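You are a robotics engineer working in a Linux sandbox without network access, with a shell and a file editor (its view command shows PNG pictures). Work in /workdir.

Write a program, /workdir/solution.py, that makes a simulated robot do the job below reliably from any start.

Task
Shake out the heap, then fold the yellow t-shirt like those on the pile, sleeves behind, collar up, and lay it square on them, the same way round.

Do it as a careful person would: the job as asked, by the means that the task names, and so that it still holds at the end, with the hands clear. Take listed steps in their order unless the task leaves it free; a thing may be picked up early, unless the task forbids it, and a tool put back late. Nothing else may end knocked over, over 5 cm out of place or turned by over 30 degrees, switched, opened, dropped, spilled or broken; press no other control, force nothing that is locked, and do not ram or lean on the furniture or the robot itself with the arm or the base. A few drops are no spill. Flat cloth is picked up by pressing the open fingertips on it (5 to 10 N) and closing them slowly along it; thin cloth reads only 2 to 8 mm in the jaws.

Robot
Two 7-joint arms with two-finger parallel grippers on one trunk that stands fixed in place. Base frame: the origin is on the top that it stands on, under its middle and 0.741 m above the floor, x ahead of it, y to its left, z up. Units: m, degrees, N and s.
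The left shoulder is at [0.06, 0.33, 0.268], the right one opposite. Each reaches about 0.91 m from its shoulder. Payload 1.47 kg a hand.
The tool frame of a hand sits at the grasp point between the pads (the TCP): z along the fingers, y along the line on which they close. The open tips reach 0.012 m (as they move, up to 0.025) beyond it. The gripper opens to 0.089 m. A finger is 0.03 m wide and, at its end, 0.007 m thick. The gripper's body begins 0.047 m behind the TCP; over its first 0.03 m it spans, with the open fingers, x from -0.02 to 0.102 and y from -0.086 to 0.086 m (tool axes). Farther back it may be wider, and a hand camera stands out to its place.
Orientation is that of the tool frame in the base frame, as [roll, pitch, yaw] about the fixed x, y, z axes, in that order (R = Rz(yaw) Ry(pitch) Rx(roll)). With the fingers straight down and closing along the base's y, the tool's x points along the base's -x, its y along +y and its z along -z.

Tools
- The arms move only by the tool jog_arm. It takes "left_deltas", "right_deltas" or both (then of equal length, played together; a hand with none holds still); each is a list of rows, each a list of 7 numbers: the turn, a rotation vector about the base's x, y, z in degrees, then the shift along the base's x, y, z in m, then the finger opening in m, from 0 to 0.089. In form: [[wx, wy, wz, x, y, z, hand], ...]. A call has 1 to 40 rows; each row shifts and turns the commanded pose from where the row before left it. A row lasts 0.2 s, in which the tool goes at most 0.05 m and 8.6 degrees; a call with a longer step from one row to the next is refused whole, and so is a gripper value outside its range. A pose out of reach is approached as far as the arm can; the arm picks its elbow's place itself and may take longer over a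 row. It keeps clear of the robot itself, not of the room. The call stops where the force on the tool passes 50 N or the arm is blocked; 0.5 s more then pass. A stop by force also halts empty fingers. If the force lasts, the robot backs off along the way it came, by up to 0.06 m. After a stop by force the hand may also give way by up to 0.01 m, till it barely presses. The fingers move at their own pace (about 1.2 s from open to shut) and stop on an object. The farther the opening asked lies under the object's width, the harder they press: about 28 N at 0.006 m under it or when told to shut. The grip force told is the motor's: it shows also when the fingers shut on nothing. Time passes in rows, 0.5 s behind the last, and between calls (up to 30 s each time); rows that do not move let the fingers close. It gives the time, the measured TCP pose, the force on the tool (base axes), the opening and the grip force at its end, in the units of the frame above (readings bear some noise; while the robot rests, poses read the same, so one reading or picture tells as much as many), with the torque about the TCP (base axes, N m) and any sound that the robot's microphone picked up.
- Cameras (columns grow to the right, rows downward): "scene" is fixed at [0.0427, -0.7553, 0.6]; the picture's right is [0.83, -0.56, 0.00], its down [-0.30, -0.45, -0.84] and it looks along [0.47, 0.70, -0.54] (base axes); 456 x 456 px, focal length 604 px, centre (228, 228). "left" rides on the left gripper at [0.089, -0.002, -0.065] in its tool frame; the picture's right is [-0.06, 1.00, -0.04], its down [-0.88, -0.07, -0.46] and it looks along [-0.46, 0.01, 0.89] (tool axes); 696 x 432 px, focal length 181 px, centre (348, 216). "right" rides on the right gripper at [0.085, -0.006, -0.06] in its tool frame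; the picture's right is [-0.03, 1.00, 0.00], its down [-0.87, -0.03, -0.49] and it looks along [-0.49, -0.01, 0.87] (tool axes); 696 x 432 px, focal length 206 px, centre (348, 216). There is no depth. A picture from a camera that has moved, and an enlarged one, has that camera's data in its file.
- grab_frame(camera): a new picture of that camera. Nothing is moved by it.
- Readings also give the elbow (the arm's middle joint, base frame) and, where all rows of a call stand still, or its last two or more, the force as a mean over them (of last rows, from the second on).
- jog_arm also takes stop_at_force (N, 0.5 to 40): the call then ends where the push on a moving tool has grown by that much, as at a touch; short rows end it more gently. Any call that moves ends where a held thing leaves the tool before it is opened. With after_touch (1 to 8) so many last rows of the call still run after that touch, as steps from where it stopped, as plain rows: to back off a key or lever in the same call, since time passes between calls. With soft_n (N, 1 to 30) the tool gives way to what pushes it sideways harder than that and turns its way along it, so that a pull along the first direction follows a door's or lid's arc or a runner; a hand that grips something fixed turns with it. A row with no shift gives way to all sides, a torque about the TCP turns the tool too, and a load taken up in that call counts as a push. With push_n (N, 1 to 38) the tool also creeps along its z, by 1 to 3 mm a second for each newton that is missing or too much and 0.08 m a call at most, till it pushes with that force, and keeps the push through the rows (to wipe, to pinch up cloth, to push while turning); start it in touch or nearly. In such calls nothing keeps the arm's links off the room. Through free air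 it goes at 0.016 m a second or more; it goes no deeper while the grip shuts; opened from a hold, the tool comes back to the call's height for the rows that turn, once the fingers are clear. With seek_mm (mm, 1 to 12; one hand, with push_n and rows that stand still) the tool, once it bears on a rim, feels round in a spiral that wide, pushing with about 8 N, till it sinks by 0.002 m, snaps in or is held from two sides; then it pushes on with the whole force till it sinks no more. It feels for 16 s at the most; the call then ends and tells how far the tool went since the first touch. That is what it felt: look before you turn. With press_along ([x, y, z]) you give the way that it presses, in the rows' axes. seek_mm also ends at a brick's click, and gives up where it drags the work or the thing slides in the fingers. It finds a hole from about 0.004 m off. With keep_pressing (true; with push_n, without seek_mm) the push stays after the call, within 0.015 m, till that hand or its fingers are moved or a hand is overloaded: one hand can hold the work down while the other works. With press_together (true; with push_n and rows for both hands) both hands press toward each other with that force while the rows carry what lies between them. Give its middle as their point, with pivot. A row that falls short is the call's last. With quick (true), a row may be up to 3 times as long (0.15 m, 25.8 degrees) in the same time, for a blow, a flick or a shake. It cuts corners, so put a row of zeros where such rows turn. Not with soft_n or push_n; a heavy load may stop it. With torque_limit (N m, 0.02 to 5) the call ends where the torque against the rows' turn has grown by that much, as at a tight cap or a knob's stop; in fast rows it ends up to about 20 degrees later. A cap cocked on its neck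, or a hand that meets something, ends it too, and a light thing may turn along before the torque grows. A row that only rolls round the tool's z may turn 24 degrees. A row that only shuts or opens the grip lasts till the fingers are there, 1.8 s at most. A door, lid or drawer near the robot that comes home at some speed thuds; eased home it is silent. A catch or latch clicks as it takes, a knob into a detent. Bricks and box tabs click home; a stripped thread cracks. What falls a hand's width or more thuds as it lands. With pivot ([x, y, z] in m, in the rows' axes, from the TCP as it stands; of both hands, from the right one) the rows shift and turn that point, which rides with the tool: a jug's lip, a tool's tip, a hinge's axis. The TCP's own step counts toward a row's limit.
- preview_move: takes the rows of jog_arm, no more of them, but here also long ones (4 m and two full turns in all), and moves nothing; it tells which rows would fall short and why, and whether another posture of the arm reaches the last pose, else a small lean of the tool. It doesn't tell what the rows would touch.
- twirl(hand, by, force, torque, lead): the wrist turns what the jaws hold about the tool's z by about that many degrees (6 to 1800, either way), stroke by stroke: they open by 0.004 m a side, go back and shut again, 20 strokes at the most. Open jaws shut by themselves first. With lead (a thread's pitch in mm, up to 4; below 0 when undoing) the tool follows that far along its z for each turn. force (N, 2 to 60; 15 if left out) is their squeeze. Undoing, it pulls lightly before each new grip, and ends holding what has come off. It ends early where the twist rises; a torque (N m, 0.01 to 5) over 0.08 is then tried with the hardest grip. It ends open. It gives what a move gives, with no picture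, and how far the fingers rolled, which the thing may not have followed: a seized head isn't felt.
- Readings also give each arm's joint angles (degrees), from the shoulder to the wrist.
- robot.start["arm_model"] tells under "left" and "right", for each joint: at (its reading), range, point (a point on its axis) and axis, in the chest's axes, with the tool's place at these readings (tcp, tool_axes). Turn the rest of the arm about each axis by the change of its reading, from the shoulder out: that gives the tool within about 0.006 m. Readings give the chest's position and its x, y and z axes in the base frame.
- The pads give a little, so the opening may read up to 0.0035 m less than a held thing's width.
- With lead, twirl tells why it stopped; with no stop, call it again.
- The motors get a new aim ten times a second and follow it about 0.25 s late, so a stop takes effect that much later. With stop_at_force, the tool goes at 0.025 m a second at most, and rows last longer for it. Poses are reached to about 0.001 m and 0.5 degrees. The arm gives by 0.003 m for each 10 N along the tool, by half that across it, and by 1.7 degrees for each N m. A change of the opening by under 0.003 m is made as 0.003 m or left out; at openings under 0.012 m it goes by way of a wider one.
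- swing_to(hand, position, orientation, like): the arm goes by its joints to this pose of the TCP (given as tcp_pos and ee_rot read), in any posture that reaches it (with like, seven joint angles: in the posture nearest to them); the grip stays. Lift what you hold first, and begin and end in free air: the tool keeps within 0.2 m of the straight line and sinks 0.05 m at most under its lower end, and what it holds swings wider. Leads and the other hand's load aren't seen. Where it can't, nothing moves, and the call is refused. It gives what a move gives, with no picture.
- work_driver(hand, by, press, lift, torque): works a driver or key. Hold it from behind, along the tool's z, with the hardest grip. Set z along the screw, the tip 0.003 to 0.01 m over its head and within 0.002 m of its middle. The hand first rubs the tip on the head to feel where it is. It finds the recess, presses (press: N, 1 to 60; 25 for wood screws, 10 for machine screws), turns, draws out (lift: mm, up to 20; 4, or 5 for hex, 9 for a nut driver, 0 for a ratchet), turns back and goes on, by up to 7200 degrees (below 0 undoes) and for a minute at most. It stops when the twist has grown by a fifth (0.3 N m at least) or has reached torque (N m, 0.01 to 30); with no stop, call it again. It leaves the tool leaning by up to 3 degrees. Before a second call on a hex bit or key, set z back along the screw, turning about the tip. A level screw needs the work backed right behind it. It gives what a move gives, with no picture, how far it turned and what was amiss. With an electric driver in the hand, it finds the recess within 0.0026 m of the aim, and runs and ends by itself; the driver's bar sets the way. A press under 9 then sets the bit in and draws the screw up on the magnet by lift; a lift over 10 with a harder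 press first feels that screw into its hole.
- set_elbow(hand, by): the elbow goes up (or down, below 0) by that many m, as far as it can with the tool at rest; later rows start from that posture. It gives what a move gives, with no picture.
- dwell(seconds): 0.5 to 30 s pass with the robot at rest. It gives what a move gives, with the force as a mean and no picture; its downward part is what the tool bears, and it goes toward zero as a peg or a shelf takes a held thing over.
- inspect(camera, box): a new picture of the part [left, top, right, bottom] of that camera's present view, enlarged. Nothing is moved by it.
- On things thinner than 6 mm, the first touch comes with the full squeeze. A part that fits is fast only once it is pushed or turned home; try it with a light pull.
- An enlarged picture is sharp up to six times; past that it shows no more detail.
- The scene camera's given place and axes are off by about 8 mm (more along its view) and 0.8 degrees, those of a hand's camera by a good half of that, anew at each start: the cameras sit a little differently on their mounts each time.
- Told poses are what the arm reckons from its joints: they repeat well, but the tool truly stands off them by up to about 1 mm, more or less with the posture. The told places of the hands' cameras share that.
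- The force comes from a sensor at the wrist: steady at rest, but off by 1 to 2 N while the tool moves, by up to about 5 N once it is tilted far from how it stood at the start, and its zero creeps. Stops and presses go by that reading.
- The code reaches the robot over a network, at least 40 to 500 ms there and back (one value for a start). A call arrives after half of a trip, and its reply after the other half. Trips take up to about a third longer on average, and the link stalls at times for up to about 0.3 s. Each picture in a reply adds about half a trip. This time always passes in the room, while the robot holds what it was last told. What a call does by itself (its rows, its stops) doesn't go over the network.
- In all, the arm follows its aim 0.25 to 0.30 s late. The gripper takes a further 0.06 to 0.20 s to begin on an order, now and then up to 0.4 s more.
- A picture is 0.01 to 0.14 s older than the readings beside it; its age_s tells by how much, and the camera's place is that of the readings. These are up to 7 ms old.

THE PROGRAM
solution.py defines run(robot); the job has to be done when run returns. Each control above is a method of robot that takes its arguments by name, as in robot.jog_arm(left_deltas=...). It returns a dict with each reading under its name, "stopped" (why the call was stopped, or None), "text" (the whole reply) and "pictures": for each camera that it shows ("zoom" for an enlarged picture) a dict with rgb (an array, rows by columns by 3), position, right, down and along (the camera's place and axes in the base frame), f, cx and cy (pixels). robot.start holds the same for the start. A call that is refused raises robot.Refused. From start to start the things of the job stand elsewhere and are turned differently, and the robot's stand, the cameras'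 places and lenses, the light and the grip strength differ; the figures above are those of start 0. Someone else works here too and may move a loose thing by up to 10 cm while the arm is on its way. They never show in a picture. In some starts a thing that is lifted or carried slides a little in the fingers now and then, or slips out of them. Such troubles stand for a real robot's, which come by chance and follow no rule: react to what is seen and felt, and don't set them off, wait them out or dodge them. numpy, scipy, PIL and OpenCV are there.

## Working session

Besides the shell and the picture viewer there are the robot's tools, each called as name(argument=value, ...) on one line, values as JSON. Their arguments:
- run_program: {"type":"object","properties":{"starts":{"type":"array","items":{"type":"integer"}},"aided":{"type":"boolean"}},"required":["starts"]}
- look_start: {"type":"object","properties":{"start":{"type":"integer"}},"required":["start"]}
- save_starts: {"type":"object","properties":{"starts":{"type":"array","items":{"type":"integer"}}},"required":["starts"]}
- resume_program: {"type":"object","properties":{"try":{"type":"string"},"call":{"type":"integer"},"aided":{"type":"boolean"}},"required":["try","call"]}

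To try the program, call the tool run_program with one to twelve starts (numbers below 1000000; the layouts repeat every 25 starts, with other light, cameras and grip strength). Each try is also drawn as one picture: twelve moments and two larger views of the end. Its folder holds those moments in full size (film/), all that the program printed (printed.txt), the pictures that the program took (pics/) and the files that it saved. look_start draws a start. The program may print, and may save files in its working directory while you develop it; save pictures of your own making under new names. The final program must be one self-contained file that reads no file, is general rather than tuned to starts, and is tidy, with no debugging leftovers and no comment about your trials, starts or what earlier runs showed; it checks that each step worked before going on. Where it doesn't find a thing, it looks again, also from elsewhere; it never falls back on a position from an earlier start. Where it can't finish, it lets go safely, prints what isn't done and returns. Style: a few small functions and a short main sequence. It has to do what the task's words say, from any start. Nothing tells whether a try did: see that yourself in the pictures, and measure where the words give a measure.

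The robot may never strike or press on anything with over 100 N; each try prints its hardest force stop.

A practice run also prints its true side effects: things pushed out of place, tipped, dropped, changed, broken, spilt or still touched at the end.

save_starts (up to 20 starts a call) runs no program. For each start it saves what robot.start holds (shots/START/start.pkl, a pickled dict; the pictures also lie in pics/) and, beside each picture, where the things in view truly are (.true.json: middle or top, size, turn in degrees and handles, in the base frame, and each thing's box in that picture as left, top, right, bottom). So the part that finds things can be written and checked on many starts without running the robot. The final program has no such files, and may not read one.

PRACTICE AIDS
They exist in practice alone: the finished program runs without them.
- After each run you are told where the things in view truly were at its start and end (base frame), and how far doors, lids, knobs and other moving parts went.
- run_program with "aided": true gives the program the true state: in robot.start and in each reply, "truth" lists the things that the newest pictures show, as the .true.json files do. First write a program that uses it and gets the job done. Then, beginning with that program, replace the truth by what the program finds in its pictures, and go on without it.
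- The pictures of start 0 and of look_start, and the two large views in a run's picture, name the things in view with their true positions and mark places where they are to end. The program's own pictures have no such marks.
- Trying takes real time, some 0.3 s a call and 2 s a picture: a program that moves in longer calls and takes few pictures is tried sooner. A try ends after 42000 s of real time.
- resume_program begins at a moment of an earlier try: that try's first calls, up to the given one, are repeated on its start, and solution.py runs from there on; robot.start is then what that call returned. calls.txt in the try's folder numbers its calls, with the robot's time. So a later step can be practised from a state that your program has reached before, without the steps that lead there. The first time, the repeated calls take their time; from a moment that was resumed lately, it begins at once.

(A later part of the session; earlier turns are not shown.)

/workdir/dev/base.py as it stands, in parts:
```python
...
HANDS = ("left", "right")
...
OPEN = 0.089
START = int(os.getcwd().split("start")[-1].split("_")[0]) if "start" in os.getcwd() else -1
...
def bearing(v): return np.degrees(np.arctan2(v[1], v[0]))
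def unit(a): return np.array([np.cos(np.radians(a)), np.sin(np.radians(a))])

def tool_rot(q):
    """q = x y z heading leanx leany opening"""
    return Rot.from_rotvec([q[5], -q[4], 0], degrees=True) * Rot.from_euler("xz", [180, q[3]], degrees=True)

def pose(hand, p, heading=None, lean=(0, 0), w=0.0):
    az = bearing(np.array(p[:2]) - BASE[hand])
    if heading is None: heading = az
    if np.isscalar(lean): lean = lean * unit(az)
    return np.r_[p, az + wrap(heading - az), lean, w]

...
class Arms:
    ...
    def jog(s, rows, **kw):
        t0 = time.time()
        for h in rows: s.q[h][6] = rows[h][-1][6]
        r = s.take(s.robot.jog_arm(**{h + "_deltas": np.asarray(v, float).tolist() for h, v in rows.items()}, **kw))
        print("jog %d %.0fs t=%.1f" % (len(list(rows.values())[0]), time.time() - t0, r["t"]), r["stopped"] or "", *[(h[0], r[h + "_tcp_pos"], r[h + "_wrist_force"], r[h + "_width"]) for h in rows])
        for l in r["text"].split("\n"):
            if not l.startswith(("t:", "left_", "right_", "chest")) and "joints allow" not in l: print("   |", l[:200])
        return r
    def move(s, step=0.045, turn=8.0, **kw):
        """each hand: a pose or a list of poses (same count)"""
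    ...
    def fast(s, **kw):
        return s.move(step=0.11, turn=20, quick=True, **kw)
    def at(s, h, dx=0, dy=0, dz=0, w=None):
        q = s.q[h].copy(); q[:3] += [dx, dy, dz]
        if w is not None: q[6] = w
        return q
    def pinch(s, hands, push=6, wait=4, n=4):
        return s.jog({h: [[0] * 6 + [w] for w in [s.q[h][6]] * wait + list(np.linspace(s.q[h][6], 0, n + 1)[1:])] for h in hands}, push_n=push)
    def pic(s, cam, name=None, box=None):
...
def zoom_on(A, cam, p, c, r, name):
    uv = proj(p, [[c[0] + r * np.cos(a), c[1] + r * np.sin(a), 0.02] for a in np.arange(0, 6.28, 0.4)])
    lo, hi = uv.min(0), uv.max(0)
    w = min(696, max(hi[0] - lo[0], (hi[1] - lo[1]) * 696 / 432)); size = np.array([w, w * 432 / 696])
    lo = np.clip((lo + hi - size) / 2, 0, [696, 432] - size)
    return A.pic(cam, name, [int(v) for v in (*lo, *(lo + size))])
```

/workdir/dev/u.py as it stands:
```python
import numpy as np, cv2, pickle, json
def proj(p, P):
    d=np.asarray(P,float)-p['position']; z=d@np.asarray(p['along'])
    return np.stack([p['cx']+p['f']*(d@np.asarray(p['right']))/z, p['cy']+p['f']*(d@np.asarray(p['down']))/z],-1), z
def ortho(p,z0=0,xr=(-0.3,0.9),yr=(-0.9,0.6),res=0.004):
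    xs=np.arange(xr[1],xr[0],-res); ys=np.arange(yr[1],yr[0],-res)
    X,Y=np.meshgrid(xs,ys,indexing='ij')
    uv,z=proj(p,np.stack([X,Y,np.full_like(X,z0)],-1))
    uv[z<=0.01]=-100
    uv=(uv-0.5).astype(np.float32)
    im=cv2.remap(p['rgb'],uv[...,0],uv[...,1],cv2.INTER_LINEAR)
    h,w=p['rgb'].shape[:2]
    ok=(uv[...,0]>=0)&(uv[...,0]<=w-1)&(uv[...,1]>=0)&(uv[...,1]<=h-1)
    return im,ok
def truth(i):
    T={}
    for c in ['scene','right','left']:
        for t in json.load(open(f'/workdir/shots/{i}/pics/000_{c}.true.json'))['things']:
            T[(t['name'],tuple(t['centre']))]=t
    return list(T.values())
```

View /tmp/a.png

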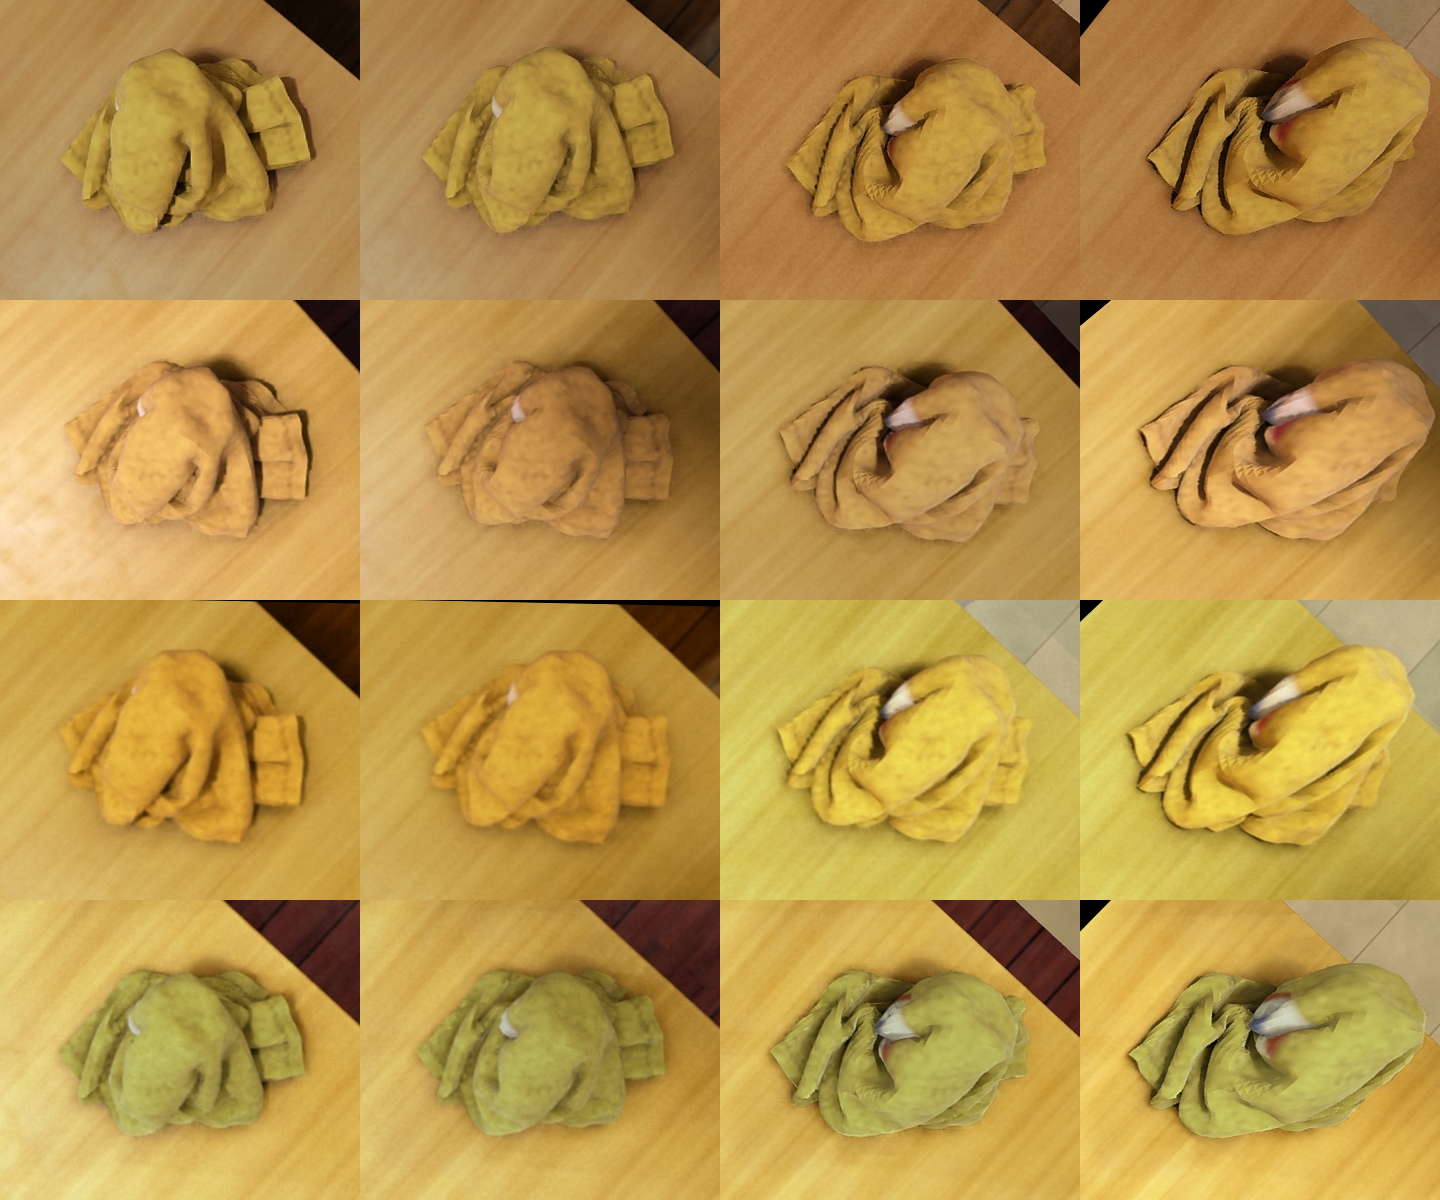

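```bash
cd /workdir; cat >> dev/base.py <<'E'

RUN = int(os.path.basename(os.getcwd())[:3]) if "runs" in os.getcwd() else -1

def pair(c, ang, span, z, w=0.0):
    """ang: bearing from the right hand to the left hand; cameras outward or toward where the wrist allows"""
    out = {}
    for h, sg in (("left", 1), ("right", -1)):
        p = np.array(c[:2]) + sg * span / 2 * unit(ang)
        out[h] = pose(h, [*p, z], ang if sg > 0 else ang + 180, w=w)
    return out

def seq(*ps):
    return {h: [p[h] for p in ps] for h in ps[0]}

def release(A, hands=HANDS, w=0.04, up=0.1):
    A.jog({h: [[0, 0, 0, 0, 0, 0.002, w]] * 4 + [[0, 0, 0, 0, 0, up / 3, w]] * 3 for h in hands})

def shake(A, hands=HANDS, n=2, a=0.1):
    A.jog({h: [[0, 0, 0, 0, 0, a, 0], [0] * 7, [0, 0, 0, 0, 0, -a, 0], [0] * 7] * n for h in hands}, quick=True)

def look(A, name, c=(0.38, -0.22)):
    A.fast(left=pose("left", [0.3, 0.1, 0.5], 90, (0, 0), w=OPEN), right=pose("right", [0.3, -0.55, 0.5], -90, (0, 0), w=OPEN))
    A.fast(left=pose("left", [0.3, 0.05, 0.5], 105, (0, 0), w=OPEN), right=pose("right", [0.3, -0.5, 0.5], -15, (12, 10), w=OPEN))
    for h in ("right",):
        p = A.pic(h)
        zoom_on(A, h, p, c, 0.3, name + h)
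    A.pic("scene")
E
cat dev/base.py > solution.py; cat >> solution.py <<'E'

def run(robot):
    A = Arms(robot)
    print(RUN, time.strftime("%H:%M:%S"))
    sg = 1 if RUN % 2 else -1
    if sg > 0:
        A.move(**pair([0.53, -0.22], 92, 0.42, 0.35))
        A.move(step=0.035, **seq(pair([0.46, -0.225], 92, 0.42, 0.27), pair([0.25, -0.235], 92, 0.42, 0.06), pair([0.21, -0.235], 92, 0.42, 0.035)))
    else:
        A.move(**pair([0.2, -0.2], 92, 0.42, 0.35))
        A.move(step=0.035, **seq(pair([0.25, -0.2], 92, 0.42, 0.27), pair([0.45, -0.18], 92, 0.42, 0.06), pair([0.49, -0.18], 92, 0.42, 0.035)))
    A.pic("scene")
    release(A)
    look(A, "a")
    a, b = sorted(np.array(A.shirt["own_corners"][:2])[:, :2], key=lambda p: -p[1])
    c, ang, span = (a + b) / 2, bearing(a - b), np.linalg.norm(a - b)
    A.fast(**pair(c, ang, span, 0.1, 0.04))
    A.move(**pair(c, ang, span, 0.028, 0.04))
    A.pinch(HANDS, wait=2, n=1)
    A.move(**seq(pair(c, ang, span, 0.1), pair([0.38, -0.2], 90, span, 0.5)))
    shake(A, a=0.08)
    A.pic("scene")
    if sg > 0:
        A.move(**pair([0.22, -0.22], 90, span, 0.46))
        A.move(step=0.035, **seq(pair([0.26, -0.21], 90, span, 0.39), pair([0.55, -0.19], 90, span, 0.06), pair([0.59, -0.19], 90, span, 0.035)))
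    else:
        A.move(**pair([0.56, -0.2], 90, span, 0.44))
        A.move(step=0.035, **seq(pair([0.53, -0.2], 90, span, 0.38), pair([0.23, -0.2], 100, span, 0.06), pair([0.19, -0.2], 100, span, 0.035)))
    A.pic("scene")
    release(A)
    look(A, "b")
    print(RUN, time.strftime("%H:%M:%S"))
E
```

```text
(no output)
```

resume_program(try="005_start25", call=6, aided=true)

```text
start 25: the program ran to its end; ended at 60 s after 24 calls; force stops 0; side effects: none; picture: runs/007_start25/film.png
truly, at the start (base frame, m): yellow t-shirt middle [0.414, -0.262, 0.031], its own corners (two of the hem, then the upper outer ends) [[0.353, -0.211, 0.0], [0.411, -0.255, 0.0], [0.382, -0.368, 0.0], [0.426, -0.169, 0.0]], the middle of its top edge [0.459, -0.336, 0.004], 20% lying open; folded t-shirt middle [0.213, 0.15, 0.03], turned 113.0 degrees; folded t-shirt middle [0.212, 0.159, 0.009], turned 110.0 degrees
truly, at the end (base frame, m): yellow t-shirt middle [0.389, -0.194, 0.006], its own corners (two of the hem, then the upper outer ends) [[0.6, -0.037, 0.008], [0.598, -0.343, 0.015], [0.308, -0.421, 0.0], [0.292, 0.0, 0.015]], the middle of its top edge [0.233, -0.196, 0.002], 85% lying open
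, 0.005], 'lies_open': 0.62, 'top_z': 0.036}
jog 5 2s t=35.1  ('l', [0.4513, -0.07, 0.1018], [-0.1, -0.1, -0.1], 0.0397) ('r', [0.4608, -0.3732, 0.101], [-0.1, 0.1, 0.1], 0.0397)
jog 2 4s t=36.1  ('l', [0.4532, -0.0686, 0.028], [-0.1, -0.4, 0.3], 0.0397) ('r', [0.4617, -0.3745, 0.0286], [0.3, -0.1, 0.2], 0.0397)
jog 3 33s t=38.8  ('l', [0.4527, -0.0702, 0.0256], [-1.4, 0.7, 6.5], 0.0023) ('r', [0.4626, -0.3742, 0.0251], [-0.5, 1.1, 6.4], 0.0017)
jog 12 42s t=42.6  ('l', [0.3798, -0.0447, 0.4953], [-0.1, -0.2, 0.1], 0.0023) ('r', [0.3793, -0.3532, 0.497], [0.0, 0.1, -0.4], 0.0017)
jog 8 16s t=44.3  ('l', [0.3798, -0.0436, 0.5182], [0.1, -0.3, 0.1], 0.0023) ('r', [0.3793, -0.3532, 0.5765], [-0.1, -0.1, -0.5], 0.0017)
   | left hand out of reach, approached as far as the arm can: row 1 (row 1: the arm is stretched; short by 0.057 m and 0.0 degrees)
pic scene None {'own_corners': [[0.38, -0.043, 0.492], [0.379, -0.351, 0.558], [0.39, -0.409, 0.208], [0.379, -0.033, 0.184]], 'neck': [0.387, -0.261, 0.116], 'lies_open': 0.13, 'top_z': 0.561}
jog 5 19s t=46.4  ('l', [0.2189, -0.0679, 0.4601], [-0.1, -0.4, -0.4], 0.0023) ('r', [0.2193, -0.3729, 0.4597], [0.0, 0.2, -0.2], 0.0017)
jog 18 60s t=51.4  ('l', [0.5909, -0.0378, 0.036], [-0.2, -0.1, 0.1], 0.0023) ('r', [0.5903, -0.3425, 0.0352], [0.2, -0.4, 0.0], 0.0017)
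pic scene None {'own_corners': [[0.592, -0.037, 0.01], [0.59, -0.339, 0.018], [0.308, -0.421, 0.0], [0.292, 0.0, 0.015]], 'neck': [0.233, -0.196, 0.002], 'lies_open': 0.85, 'top_z': 0.033}
jog 7 16s t=54.5  ('l', [0.5904, -0.0375, 0.1429], [-0.3, -0.1, 0.0], 0.0397) ('r', [0.5904, -0.3427, 0.1427], [0.0, -0.3, -0.1], 0.0397)
jog 5 2s t=56.9  ('l', [0.3004, 0.1002, 0.4994], [0.1, 0.1, -0.1], 0.0884) ('r', [0.2999, -0.5495, 0.501], [0.0, 0.0, -0.1], 0.0887)
jog 4 2s t=59.1  ('l', [0.2993, 0.05, 0.5013], [-0.1, -0.1, 0.4], 0.0884) ('r', [0.3004, -0.5004, 0.5004], [-0.1, 0.0, 0.0], 0.0887)
pic right None {'own_corners': [[0.6, -0.037, 0.008], [0.598, -0.343, 0.015], [0.308, -0.421, 0.0], [0.292, 0.0, 0.015]], 'neck': [0.233, -0.196, 0.002], 'lies_open': 0.85, 'top_z': 0.032}
pic right bright {'own_corners': [[0.6, -0.037, 0.008], [0.598, -0.343, 0.015], [0.308, -0.421, 0.0], [0.292, 0.0, 0.015]], 'neck': [0.233, -0.196, 0.002], 'lies_open': 0.85, 'top_z': 0.032}
pic scene None {'own_corners': [[0.6, -0.037, 0.008], [0.598, -0.343, 0.015], [0.308, -0.421, 0.0], [0.292, 0.0, 0.015]], 'neck': [0.233, -0.196, 0.002], 'lies_open': 0.85, 'top_z': 0.032}
7 16:07:20
```

resume_program(try="005_start25", call=6, aided=true)

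```text
start 25: the program ran to its end; ended at 56 s after 24 calls; force stops 0; side effects: none; picture: runs/008_start25/film.png
truly, at the start (base frame, m): yellow t-shirt middle [0.414, -0.262, 0.031], its own corners (two of the hem, then the upper outer ends) [[0.353, -0.211, 0.0], [0.411, -0.255, 0.0], [0.382, -0.368, 0.0], [0.426, -0.169, 0.0]], the middle of its top edge [0.459, -0.336, 0.004], 20% lying open; folded t-shirt middle [0.213, 0.15, 0.03], turned 113.0 degrees; folded t-shirt middle [0.212, 0.159, 0.009], turned 110.0 degrees
truly, at the end (base frame, m): yellow t-shirt middle [0.403, -0.183, 0.007], its own corners (two of the hem, then the upper outer ends) [[0.181, -0.066, 0.009], [0.212, -0.355, 0.014], [0.51, -0.383, 0.005], [0.463, 0.021, 0.014]], the middle of its top edge [0.463, -0.201, 0.001], 78% lying open
.2], 0.0397)
jog 3 30s t=38.2  ('l', [0.224, -0.0461, 0.0255], [0.1, 0.4, 5.9], 0.0023) ('r', [0.2531, -0.3433, 0.0251], [-0.6, -0.7, 6.9], 0.0023)
jog 12 34s t=41.4  ('l', [0.3787, -0.0493, 0.4967], [0.0, -0.3, -0.3], 0.0023) ('r', [0.378, -0.3493, 0.4982], [-0.1, -0.1, -0.6], 0.0023)
jog 8 17s t=42.8  ('l', [0.3787, -0.0492, 0.5142], [-0.2, -0.3, -0.4], 0.0023) ('r', [0.3786, -0.3488, 0.5782], [-0.1, 0.1, -0.6], 0.0023)
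   | left hand out of reach, approached as far as the arm can: row 1 (row 1: the arm is stretched; short by 0.062 m and 0.0 degrees)
pic scene None {'own_corners': [[0.379, -0.061, 0.489], [0.378, -0.345, 0.567], [0.339, -0.397, 0.232], [0.384, -0.056, 0.174]], 'neck': [0.377, -0.285, 0.118], 'lies_open': 0.16, 'top_z': 0.567}
jog 6 12s t=43.9  ('l', [0.398, -0.0475, 0.5044], [0.1, -0.4, -0.2], 0.0023) ('r', [0.4086, -0.3492, 0.5548], [0.3, 0.6, -0.8], 0.0023)
   | left hand out of reach, approached as far as the arm can: row 1 (row 1: the arm is stretched; short by 0.011 m and 0.0 degrees)
jog 23 70s t=49.2  ('l', [0.1835, -0.0531, 0.0465], [0.1, -0.1, 0.1], 0.0023) ('r', [0.2415, -0.3473, 0.0514], [0.1, 0.5, 0.1], 0.0023)
   | right hand out of reach, approached as far as the arm can: row 22 (row 22: the arm would meet the robot's body; short by 0.007 m and 0.0 degrees)
pic scene None {'own_corners': [[0.186, -0.064, 0.021], [0.241, -0.343, 0.04], [0.51, -0.383, 0.005], [0.463, 0.021, 0.014]], 'neck': [0.463, -0.201, 0.001], 'lies_open': 0.76, 'top_z': 0.04}
jog 7 16s t=52.2  ('l', [0.1838, -0.0538, 0.1539], [0.1, 0.0, 0.2], 0.0397) ('r', [0.241, -0.3475, 0.1591], [0.1, 0.0, -0.2], 0.0403)
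jog 4 1s t=53.8  ('l', [0.2998, 0.101, 0.5007], [0.2, -0.1, 0.8], 0.0887) ('r', [0.3005, -0.5499, 0.4998], [0.1, 0.2, -0.3], 0.0887)
jog 4 1s t=55.3  ('l', [0.2997, 0.0494, 0.4996], [-0.3, 0.2, -0.1], 0.0887) ('r', [0.3001, -0.4998, 0.4997], [-0.1, 0.0, 0.0], 0.0887)
pic right None {'own_corners': [[0.181, -0.066, 0.009], [0.212, -0.355, 0.014], [0.51, -0.383, 0.005], [0.463, 0.021, 0.014]], 'neck': [0.463, -0.201, 0.001], 'lies_open': 0.78, 'top_z': 0.033}
pic right bright {'own_corners': [[0.181, -0.066, 0.009], [0.212, -0.355, 0.014], [0.51, -0.383, 0.005], [0.463, 0.021, 0.014]], 'neck': [0.463, -0.201, 0.001], 'lies_open': 0.78, 'top_z': 0.033}
pic scene None {'own_corners': [[0.181, -0.066, 0.009], [0.212, -0.355, 0.014], [0.51, -0.383, 0.005], [0.463, 0.021, 0.014]], 'neck': [0.463, -0.201, 0.001], 'lies_open': 0.78, 'top_z': 0.033}
8 16:14:49
```

```bash
cd /workdir; head -12 runs/007_start25/printed.txt | cut -c1-230; head -1 runs/008*/printed.txt;  python3 -c "
import sys; sys.path.insert(0,'dev')
from u import *
ims=[]
for r in ['007','008']:
  row=[]
  for n in 'ab':
    p,T=pickle.load(open(f'runs/{r}_start25/{n}right.pkl','rb'))
    res=0.001
    im,ok=ortho(p,0.0,(0.1,0.7),(-0.55,0.1),res)
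    s=[t for t in T if 'neck' in t][0]
    for i,c in enumerate(s['own_corners']+[s['neck']]):
        q=(int((0.1-c[1])/res),int((0.7-c[0])/res)); cv2.circle(im,q,3,(255,0,0),1)
    row.append(im)
  ims.append(np.hstack(row))
cv2.imwrite('/tmp/a.png',np.vstack(ims)[...,::-1])
"
```

```text
7 16:01:04
jog 6 54s t=20.9  ('l', [0.5227, -0.0105, 0.3499], [0.1, -1.6, -0.2], 0.0041) ('r', [0.5371, -0.4312, 0.3512], [-0.1, 1.6, -0.2], 0.0049)
jog 15 79s t=25.2  ('l', [0.2024, -0.0245, 0.0352], [0.4, -1.4, 0.4], 0.0041) ('r', [0.2176, -0.444, 0.0354], [0.3, 1.5, 0.2], 0.0049)
pic scene None {'own_corners': [[0.457, -0.073, 0.001], [0.459, -0.373, 0.004], [0.217, -0.449, 0.01], [0.203, -0.03, 0.015]], 'neck': [0.32, -0.223, 0.005], 'lies_open': 0.61, 'top_z': 0.032}
jog 7 32s t=28.2  ('l', [0.203, -0.0244, 0.1432], [0.2, 0.2, 0.2], 0.04) ('r', [0.2187, -0.4442, 0.1421], [-0.1, 0.2, 0.0], 0.0397)
jog 4 2s t=30.6  ('l', [0.2995, 0.0999, 0.4994], [-0.2, 0.2, 0.0], 0.0887) ('r', [0.299, -0.5502, 0.4999], [0.2, -0.1, -0.3], 0.0884)
jog 4 2s t=32.2  ('l', [0.3006, 0.0496, 0.5002], [0.1, -0.2, -0.1], 0.0887) ('r', [0.2998, -0.5002, 0.5], [0.3, 0.1, -0.2], 0.0884)
pic right None {'own_corners': [[0.452, -0.069, 0.001], [0.461, -0.374, 0.003], [0.2, -0.444, 0.008], [0.202, -0.033, 0.019]], 'neck': [0.321, -0.228, 0.005], 'lies_open': 0.62, 'top_z': 0.036}
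pic right aright {'own_corners': [[0.452, -0.069, 0.001], [0.461, -0.374, 0.003], [0.2, -0.444, 0.008], [0.202, -0.033, 0.019]], 'neck': [0.321, -0.228, 0.005], 'lies_open': 0.62, 'top_z': 0.036}
pic scene None {'own_corners': [[0.452, -0.069, 0.001], [0.461, -0.374, 0.003], [0.2, -0.444, 0.008], [0.202, -0.033, 0.019]], 'neck': [0.321, -0.228, 0.005], 'lies_open': 0.62, 'top_z': 0.036}
jog 5 2s t=35.1  ('l', [0.4513, -0.07, 0.1018], [-0.1, -0.1, -0.1], 0.0397) ('r', [0.4608, -0.3732, 0.101], [-0.1, 0.1, 0.1], 0.0397)
jog 2 4s t=36.1  ('l', [0.4532, -0.0686, 0.028], [-0.1, -0.4, 0.3], 0.0397) ('r', [0.4617, -0.3745, 0.0286], [0.3, -0.1, 0.2], 0.0397)
8 16:09:18
```

View /tmp/a.png

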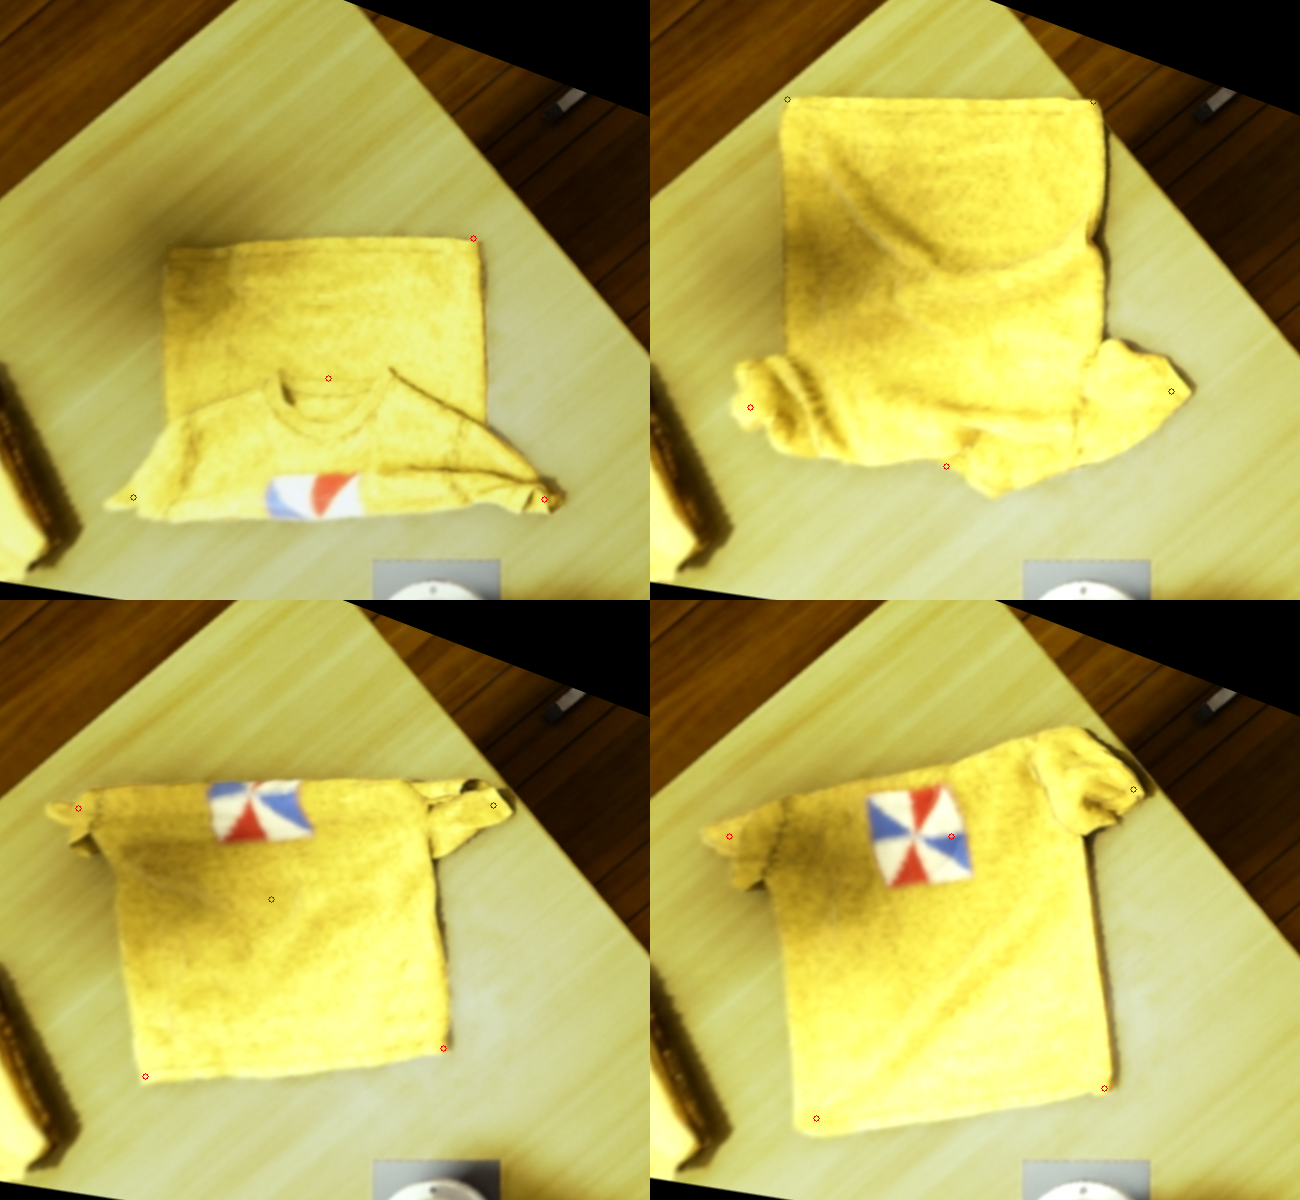

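```bash
cd /workdir
cat dev/base.py > solution.py; cat >> solution.py <<'E'

def prev(A, **g):
    rows = {}
    for h, qs in g.items():
        Q = np.vstack([A.q[h], qs])
        rows[h + "_deltas"] = [np.r_[(tool_rot(b) * tool_rot(a).inv()).as_rotvec(degrees=True), b[:3] - a[:3], b[6]].tolist() for a, b in zip(Q, Q[1:])]
    t0 = time.time()
    r = A.robot.preview_move(**rows)
    return r, time.time() - t0

def run(robot):
    A = Arms(robot)
    A.fast(left=pose("left", [0.35, 0.25, 0.2], 0, w=0.04), right=pose("right", [0.35, -0.3, 0.2], 0, w=0.04))
    r, t = prev(A, **seq(pair([0.35, 0], 90, 0.4, 0.1, 0.04)))
    print(r, t)
    r, t = prev(A, **seq(*[pair([0.35, 0], 90, s, 0.1, 0.04) for s in np.arange(0.24, 0.02, -0.02)]))
    print(r, t)
    r, t = prev(A, **seq(*[{"left": pose("left", [0.35, s / 2, 0.1], 0, w=0.04), "right": pose("right", [0.35, -s / 2, 0.1], 0, w=0.04)} for s in np.arange(0.24, 0.02, -0.02)]))
    print(r["text"], t)
    r, t = prev(A, **seq(*[pair([0.38, -0.2], a, 0.3, 0.1, 0.04) for a in np.arange(90, -60, -10)]))
    print(r["text"], t)
    r, t = prev(A, **seq(*[pair([0.42, -0.2], a, 0.3, 0.1, 0.04) for a in np.arange(90, 200, 10)]))
    print(r["text"], t)
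E
```

```text
(no output)
```

run_program(starts=[0])

```text
start 0: the program ran to its end; ended at 3 s after 6 calls; force stops 0; side effects: none; picture: runs/009_start0/film.png
truly, at the start (base frame, m): yellow t-shirt middle [0.414, -0.262, 0.031], its own corners (two of the hem, then the upper outer ends) [[0.353, -0.211, 0.0], [0.411, -0.255, 0.0], [0.382, -0.368, 0.0], [0.426, -0.169, 0.0]], the middle of its top edge [0.459, -0.336, 0.004], 20% lying open; folded t-shirt middle [0.213, 0.15, 0.03], turned 113.0 degrees; folded t-shirt middle [0.212, 0.159, 0.009], turned 110.0 degrees
truly, at the end (base frame, m): yellow t-shirt middle [0.414, -0.262, 0.031], its own corners (two of the hem, then the upper outer ends) [[0.353, -0.211, 0.0], [0.411, -0.255, 0.0], [0.382, -0.368, 0.0], [0.426, -0.169, 0.0]], the middle of its top edge [0.459, -0.336, 0.004], 20% lying open; folded t-shirt middle [0.213, 0.15, 0.03], turned 113.0 degrees; folded t-shirt middle [0.212, 0.159, 0.009], turned 110.0 degrees
jog 9 2s t=2.5  ('l', [0.3498, 0.2501, 0.1996], [-0.1, 0.0, 0.3], 0.0404) ('r', [0.3497, -0.3001, 0.1994], [0.2, 0.4, 0.1], 0.0396)
{'stopped': None, 'text': 'every row is in reach', 'every row is in reach': '', 'pictures': {}} 0.2007284164428711
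{'stopped': None, 'text': 'every row is in reach', 'every row is in reach': '', 'pictures': {}} 0.7068371772766113
every row is in reach 0.539043664932251
left hand would fall short: row 11, 12, 13, 14, 15 (row 11: the arm is stretched; short by 0.011 m and 4.0 degrees; no clear posture reaches the last pose from here; it does with the tool turned by [-23.0, -19.0, 0.0] degrees about the base axes)
right hand would fall short: row 10, 11, 12, 13, 14, 15 (row 10: the arm would meet the robot's body; short by 0.028 m and 11.0 degrees; another posture of the arm reaches the last pose) 1.5983197689056396
left hand would fall short: row 8, 9, 10, 11 (row 8: the arm would meet the robot's body; short by 0.021 m and 8.0 degrees; another posture of the arm reaches the last pose) 0.5852303504943848
```

```bash
cd /workdir; cat dev/base.py > solution.py; cat >> solution.py <<'E'

def tipq(h, p, heading, lean, w):
    q = pose(h, p, heading, lean, w)
    q[:3] -= 0.024 * tool_rot(q).apply([0, 0, 1])
    return q

def run(robot):
    import contextlib, sys
    out = sys.stdout
    with contextlib.redirect_stdout(open("log.txt", "w")):
        A = Arms(robot)
        L, R = [0.428, -0.162], [0.392, -0.366]
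        A.fast(left=pose("left", L + [0.15], 75, w=0.04), right=pose("right", R + [0.15], -100, w=0.04))
        A.move(left=pose("left", L + [0.032], 75, w=0.04), right=pose("right", R + [0.032], -100, w=0.04))
        A.pinch(HANDS, wait=2, n=1)
        A.move(**seq({h: A.at(h, dz=0.1) for h in HANDS}, pair([0.52, -0.22], 92, 0.42, 0.35)))
        A.move(step=0.035, **seq(pair([0.46, -0.225], 92, 0.42, 0.27), pair([0.25, -0.235], 92, 0.42, 0.06), pair([0.21, -0.235], 92, 0.42, 0.035)))
        release(A)
        A.pic("scene")
        # heading offset, pitch lean (toward the cloth's middle +), roll lean (fingers point onto the cloth +), opening, inset across the edge
        V = {25: [(0, 25, 0, .04, .008), (0, -25, 0, .04, .008), (0, 40, 0, .04, .008), (0, -40, 0, .04, .008)],
             50: [(0, 0, 12, .04, .008), (0, 0, 25, .04, .008), (0, 0, 40, .04, .008), (0, 0, 25, .025, .012)],
             75: [(0, 0, -12, .04, .008), (0, 0, -25, .04, .008), (0, 0, -12, .04, .025), (0, 0, -25, .025, .008)],
             100: [(0, 0, 0, .025, .004), (0, 0, 0, .025, .018), (0, 0, 0, .04, .03), (0, 0, 0, .04, -.008)],
             125: [(45, 0, 0, .04, .012), (-45, 0, 0, .04, .012), (-90, 0, 0, .04, .012), (-45, 0, -15, .04, .012)],
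             150: [(0, 0, 0, .016, .012), (0, 0, 0, .03, .008), (0, 0, 8, .03, .008), (0, 0, -8, .03, .008)]}[START]
        for off, pitch, roll, w, inset in V:
            a, b = sorted(np.array(A.shirt["own_corners"][:2])[:, :2], key=lambda p: -p[1])
            ang = bearing(a - b)
            inward = unit(ang + 90)
            Q = {}
            for h, p, sg in (("left", a, 1), ("right", b, -1)):
                p = p - sg * 0.012 * unit(ang) + (inset - 0.003) * inward
                Q[h] = lambda z, h=h, p=p, sg=sg: tipq(h, [*p, z], ang + (0 if sg > 0 else 180) + sg * off, -sg * pitch * unit(ang) + roll * inward, w)
            low = 0.007 + 0.015 * np.sin(np.radians(abs(pitch))) + (w / 2 + 0.007) * np.sin(np.radians(abs(roll)))
            A.fast(**{h: Q[h](0.08) for h in HANDS})
            A.move(**{h: Q[h](low) for h in HANDS})
            miss = [np.round(np.linalg.norm(A.q[h][:3] - Q[h](low)[:3]), 3) for h in HANDS]
            r = A.pinch(HANDS, wait=2, n=1)
            A.pic("left")
            c0 = np.array(A.shirt["own_corners"][:2])
            q0 = {h: A.at(h, dz=0.004) for h in HANDS}
            r = A.move(**{h: A.at(h, *(0.01 * inward), dz=0.05) for h in HANDS})
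            A.pic("scene", None, [0, 100, 356, 456])
            c1 = np.array(A.shirt["own_corners"][:2])
            A.move(**q0)
            release(A, up=0.06)
            A.pic("scene", None, [0, 100, 356, 456])
            c2 = np.array(A.shirt["own_corners"][:2])
            print((off, pitch, roll, w, inset), "miss", *miss, "w", r["left_width"], r["right_width"], "lifted", c1[:, 2], "moved", np.round(c2[:, :2] - [a, b], 3).tolist(), c2[:, 2], file=out)
E
```

```text
(no output)
```

run_program(starts=[25,50,75,100,125,150], aided=true)

```text
start 25: the program ran to its end; ended at 56 s after 43 calls; force stops 0; side effects: none; picture: runs/010_start25/film.png
truly, at the start (base frame, m): yellow t-shirt middle [0.414, -0.262, 0.031], its own corners (two of the hem, then the upper outer ends) [[0.353, -0.211, 0.0], [0.411, -0.255, 0.0], [0.382, -0.368, 0.0], [0.426, -0.169, 0.0]], the middle of its top edge [0.459, -0.336, 0.004], 20% lying open; folded t-shirt middle [0.213, 0.15, 0.03], turned 113.0 degrees; folded t-shirt middle [0.212, 0.159, 0.009], turned 110.0 degrees
truly, at the end (base frame, m): yellow t-shirt middle [0.288, -0.22, 0.007], its own corners (two of the hem, then the upper outer ends) [[0.461, -0.061, 0.002], [0.468, -0.374, 0.007], [0.217, -0.449, 0.006], [0.202, -0.04, 0.02]], the middle of its top edge [0.324, -0.226, 0.005], 64% lying open; folded t-shirt middle [0.213, 0.15, 0.03], turned 113.0 degrees; folded t-shirt middle [0.212, 0.159, 0.009], turned 110.0 degrees
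(0, 25, 0, 0.04, 0.008) miss 0.0 0.001 w 0.0 0.002 lifted [0.002 0.049] moved [[0.004, 0.005], [0.009, -0.005]] [0.003 0.007]
(0, -25, 0, 0.04, 0.008) miss 0.031 0.034 w 0.0 0.0 lifted [0.003 0.007] moved [[0.0, 0.0], [0.0, 0.0]] [0.003 0.007]
(0, 40, 0, 0.04, 0.008) miss 0.001 0.001 w 0.0 0.0017 lifted [0.002 0.048] moved [[-0.003, 0.001], [0.002, -0.001]] [0.002 0.007]
(0, -40, 0, 0.04, 0.008) miss 0.044 0.046 w 0.0 0.0 lifted [0.002 0.007] moved [[0.0, 0.0], [0.0, 0.0]] [0.002 0.007]

start 50: the program ran to its end; ended at 58 s after 43 calls; force stops 0; side effects: none; picture: runs/010_start50/film.png
truly, at the start (base frame, m): yellow t-shirt middle [0.414, -0.262, 0.031], its own corners (two of the hem, then the upper outer ends) [[0.353, -0.211, 0.0], [0.411, -0.255, 0.0], [0.382, -0.368, 0.0], [0.426, -0.169, 0.0]], the middle of its top edge [0.459, -0.336, 0.004], 20% lying open; folded t-shirt middle [0.213, 0.15, 0.03], turned 113.0 degrees; folded t-shirt middle [0.212, 0.159, 0.009], turned 110.0 degrees
truly, at the end (base frame, m): yellow t-shirt middle [0.29, -0.222, 0.006], its own corners (two of the hem, then the upper outer ends) [[0.467, -0.058, 0.002], [0.468, -0.378, 0.001], [0.216, -0.448, 0.007], [0.207, -0.036, 0.017]], the middle of its top edge [0.329, -0.23, 0.005], 64% lying open; folded t-shirt middle [0.213, 0.15, 0.03], turned 113.0 degrees; folded t-shirt middle [0.212, 0.159, 0.009], turned 110.0 degrees
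(0, 0, 12, 0.04, 0.008) miss 0.004 0.002 w 0.0 0.0019 lifted [0.002 0.052] moved [[-0.001, 0.003], [0.0, -0.005]] [0.002 0.007]
(0, 0, 25, 0.04, 0.008) miss 0.002 0.001 w 0.0 0.0 lifted [0.002 0.007] moved [[0.0, 0.0], [0.0, -0.001]] [0.002 0.007]
(0, 0, 40, 0.04, 0.008) miss 0.001 0.0 w 0.0 0.0 lifted [0.002 0.007] moved [[0.0, 0.0], [0.0, 0.001]] [0.002 0.007]
(0, 0, 25, 0.025, 0.012) miss 0.001 0.001 w 0.0 0.0 lifted [0.004 0.004] moved [[0.014, 0.001], [0.01, -0.001]] [0.002 0.001]

start 75: the program ran to its end; ended at 79 s after 43 calls; force stops 0; side effects: none; picture: runs/010_start75/film.png
truly, at the start (base frame, m): yellow t-shirt middle [0.414, -0.262, 0.031], its own corners (two of the hem, then the upper outer ends) [[0.353, -0.211, 0.0], [0.411, -0.255, 0.0], [0.382, -0.368, 0.0], [0.426, -0.169, 0.0]], the middle of its top edge [0.459, -0.336, 0.004], 20% lying open; folded t-shirt middle [0.213, 0.15, 0.03], turned 113.0 degrees; folded t-shirt middle [0.212, 0.159, 0.009], turned 110.0 degrees
truly, at the end (base frame, m): yellow t-shirt middle [0.282, -0.218, 0.007], its own corners (two of the hem, then the upper outer ends) [[0.464, -0.067, 0.004], [0.456, -0.379, 0.002], [0.213, -0.444, 0.007], [0.204, -0.034, 0.019]], the middle of its top edge [0.319, -0.225, 0.005], 64% lying open; folded t-shirt middle [0.213, 0.15, 0.03], turned 113.0 degrees; folded t-shirt middle [0.212, 0.159, 0.009], turned 110.0 degrees
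(0, 0, -12, 0.04, 0.008) miss 0.001 0.001 w 0.0 0.0 lifted [0.004 0.002] moved [[0.003, 0.01], [0.0, -0.006]] [0.003 0.002]
(0, 0, -25, 0.04, 0.008) miss 0.001 0.001 w 0.0 0.0 lifted [0.004 0.002] moved [[0.002, -0.001], [0.0, 0.0]] [0.004 0.002]
(0, 0, -12, 0.04, 0.025) miss 0.001 0.001 w 0.0 0.0 lifted [0.004 0.002] moved [[0.001, -0.001], [0.001, 0.0]] [0.004 0.002]
(0, 0, -25, 0.025, 0.008) miss 0.001 0.001 w 0.0 0.0 lifted [0.004 0.002] moved [[0.0, 0.0], [0.0, 0.0]] [0.004 0.002]

start 100: the program ran to its end; ended at 67 s after 43 calls; force stops 0; side effects: none; picture: runs/010_start100/film.png
truly, at the start (base frame, m): yellow t-shirt middle [0.414, -0.262, 0.031], its own corners (two of the hem, then the upper outer ends) [[0.353, -0.211, 0.0], [0.411, -0.255, 0.0], [0.382, -0.368, 0.0], [0.426, -0.169, 0.0]], the middle of its top edge [0.459, -0.336, 0.004], 20% lying open; folded t-shirt middle [0.213, 0.15, 0.03], turned 113.0 degrees
truly, at the end (base frame, m): yellow t-shirt middle [0.32, -0.225, 0.006], its own corners (two of the hem, then the upper outer ends) [[0.489, -0.069, 0.008], [0.487, -0.372, 0.002], [0.235, -0.445, 0.006], [0.239, -0.043, 0.017]], the middle of its top edge [0.356, -0.231, 0.005], 62% lying open; folded t-shirt middle [0.213, 0.15, 0.03], turned 113.0 degrees; folded t-shirt middle [0.212, 0.159, 0.009], turned 110.0 degrees
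(0, 0, 0, 0.025, 0.004) miss 0.0 0.002 w 0.002 0.002 lifted [0.048 0.053] moved [[0.003, 0.004], [0.006, -0.003]] [0.004 0.007]
(0, 0, 0, 0.025, 0.018) miss 0.0 0.001 w 0.0024 0.002 lifted [0.045 0.034] moved [[-0.002, 0.004], [0.002, 0.002]] [0.001 0.004]
(0, 0, 0, 0.04, 0.03) miss 0.002 0.001 w 0.0053 0.0044 lifted [0.04 0.04] moved [[0.01, -0.008], [-0.01, 0.0]] [0.002 0.   ]
(0, 0, 0, 0.04, -0.008) miss 0.001 0.0 w 0.002 0.0036 lifted [0.047 0.045] moved [[0.017, -0.003], [0.028, 0.003]] [0.008 0.002]

start 125: the program ran to its end; ended at 63 s after 43 calls; force stops 0; side effects: none; picture: runs/010_start125/film.png
truly, at the start (base frame, m): yellow t-shirt middle [0.413, -0.262, 0.031], its own corners (two of the hem, then the upper outer ends) [[0.353, -0.211, 0.0], [0.411, -0.255, 0.0], [0.382, -0.368, 0.0], [0.426, -0.169, 0.0]], the middle of its top edge [0.459, -0.336, 0.004], 20% lying open; folded t-shirt middle [0.213, 0.15, 0.03], turned 113.0 degrees; folded t-shirt middle [0.212, 0.158, 0.009], turned 110.0 degrees
truly, at the end (base frame, m): yellow t-shirt middle [0.304, -0.226, 0.008], its own corners (two of the hem, then the upper outer ends) [[0.481, -0.071, 0.011], [0.482, -0.381, 0.001], [0.231, -0.447, 0.011], [0.225, -0.042, 0.02]], the middle of its top edge [0.34, -0.234, 0.005], 62% lying open; folded t-shirt middle [0.213, 0.15, 0.03], turned 113.0 degrees; folded t-shirt middle [0.212, 0.158, 0.009], turned 110.0 degrees
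(45, 0, 0, 0.04, 0.012) miss 0.001 0.001 w 0.0028 0.0032 lifted [0.053 0.053] moved [[0.0, -0.009], [-0.001, 0.003]] [0.008 0.008]
(-45, 0, 0, 0.04, 0.012) miss 0.001 0.001 w 0.0048 0.0032 lifted [0.057 0.058] moved [[0.016, 0.012], [0.015, -0.004]] [0.011 0.012]
(-90, 0, 0, 0.04, 0.012) miss 0.001 0.0 w 0.0032 0.0036 lifted [0.058 0.059] moved [[0.004, -0.004], [0.005, 0.002]] [0.013 0.008]
(-45, 0, -15, 0.04, 0.012) miss 0.001 0.001 w 0.0024 0.0 lifted [0.056 0.006] moved [[0.007, 0.003], [0.004, -0.013]] [0.011 0.001]

start 150: the program ran to its end; ended at 78 s after 43 calls; force stops 0; side effects: none; picture: runs/010_start150/film.png
truly, at the start (base frame, m): yellow t-shirt middle [0.414, -0.262, 0.031], its own corners (two of the hem, then the upper outer ends) [[0.353, -0.211, 0.0], [0.411, -0.255, 0.0], [0.382, -0.368, 0.0], [0.426, -0.169, 0.0]], the middle of its top edge [0.459, -0.336, 0.004], 20% lying open; folded t-shirt middle [0.213, 0.15, 0.03], turned 113.0 degrees; folded t-shirt middle [0.212, 0.159, 0.009], turned 110.0 degrees
truly, at the end (base frame, m): yellow t-shirt middle [0.306, -0.226, 0.006], its own corners (two of the hem, then the upper outer ends) [[0.482, -0.067, 0.001], [0.48, -0.383, 0.004], [0.223, -0.449, 0.005], [0.223, -0.043, 0.016]], the middle of its top edge [0.342, -0.233, 0.005], 65% lying open
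(0, 0, 0, 0.016, 0.012) miss 0.002 0.001 w 0.0 0.0 lifted [0.001 0.001] moved [[-0.002, 0.003], [-0.001, -0.001]] [0.001 0.004]
(0, 0, 0, 0.03, 0.008) miss 0.001 0.0 w 0.0028 0.0037 lifted [0.046 0.049] moved [[0.009, -0.004], [0.011, -0.002]] [0.005 0.004]
(0, 0, 8, 0.03, 0.008) miss 0.001 0.001 w 0.0028 0.0019 lifted [0.047 0.044] moved [[0.007, 0.002], [0.007, -0.001]] [0.004 0.006]
(0, 0, -8, 0.03, 0.008) miss 0.001 0.0 w 0.0025 0.0019 lifted [0.046 0.05 ] moved [[0.008, 0.0], [0.011, 0.002]] [0.001 0.004]
```

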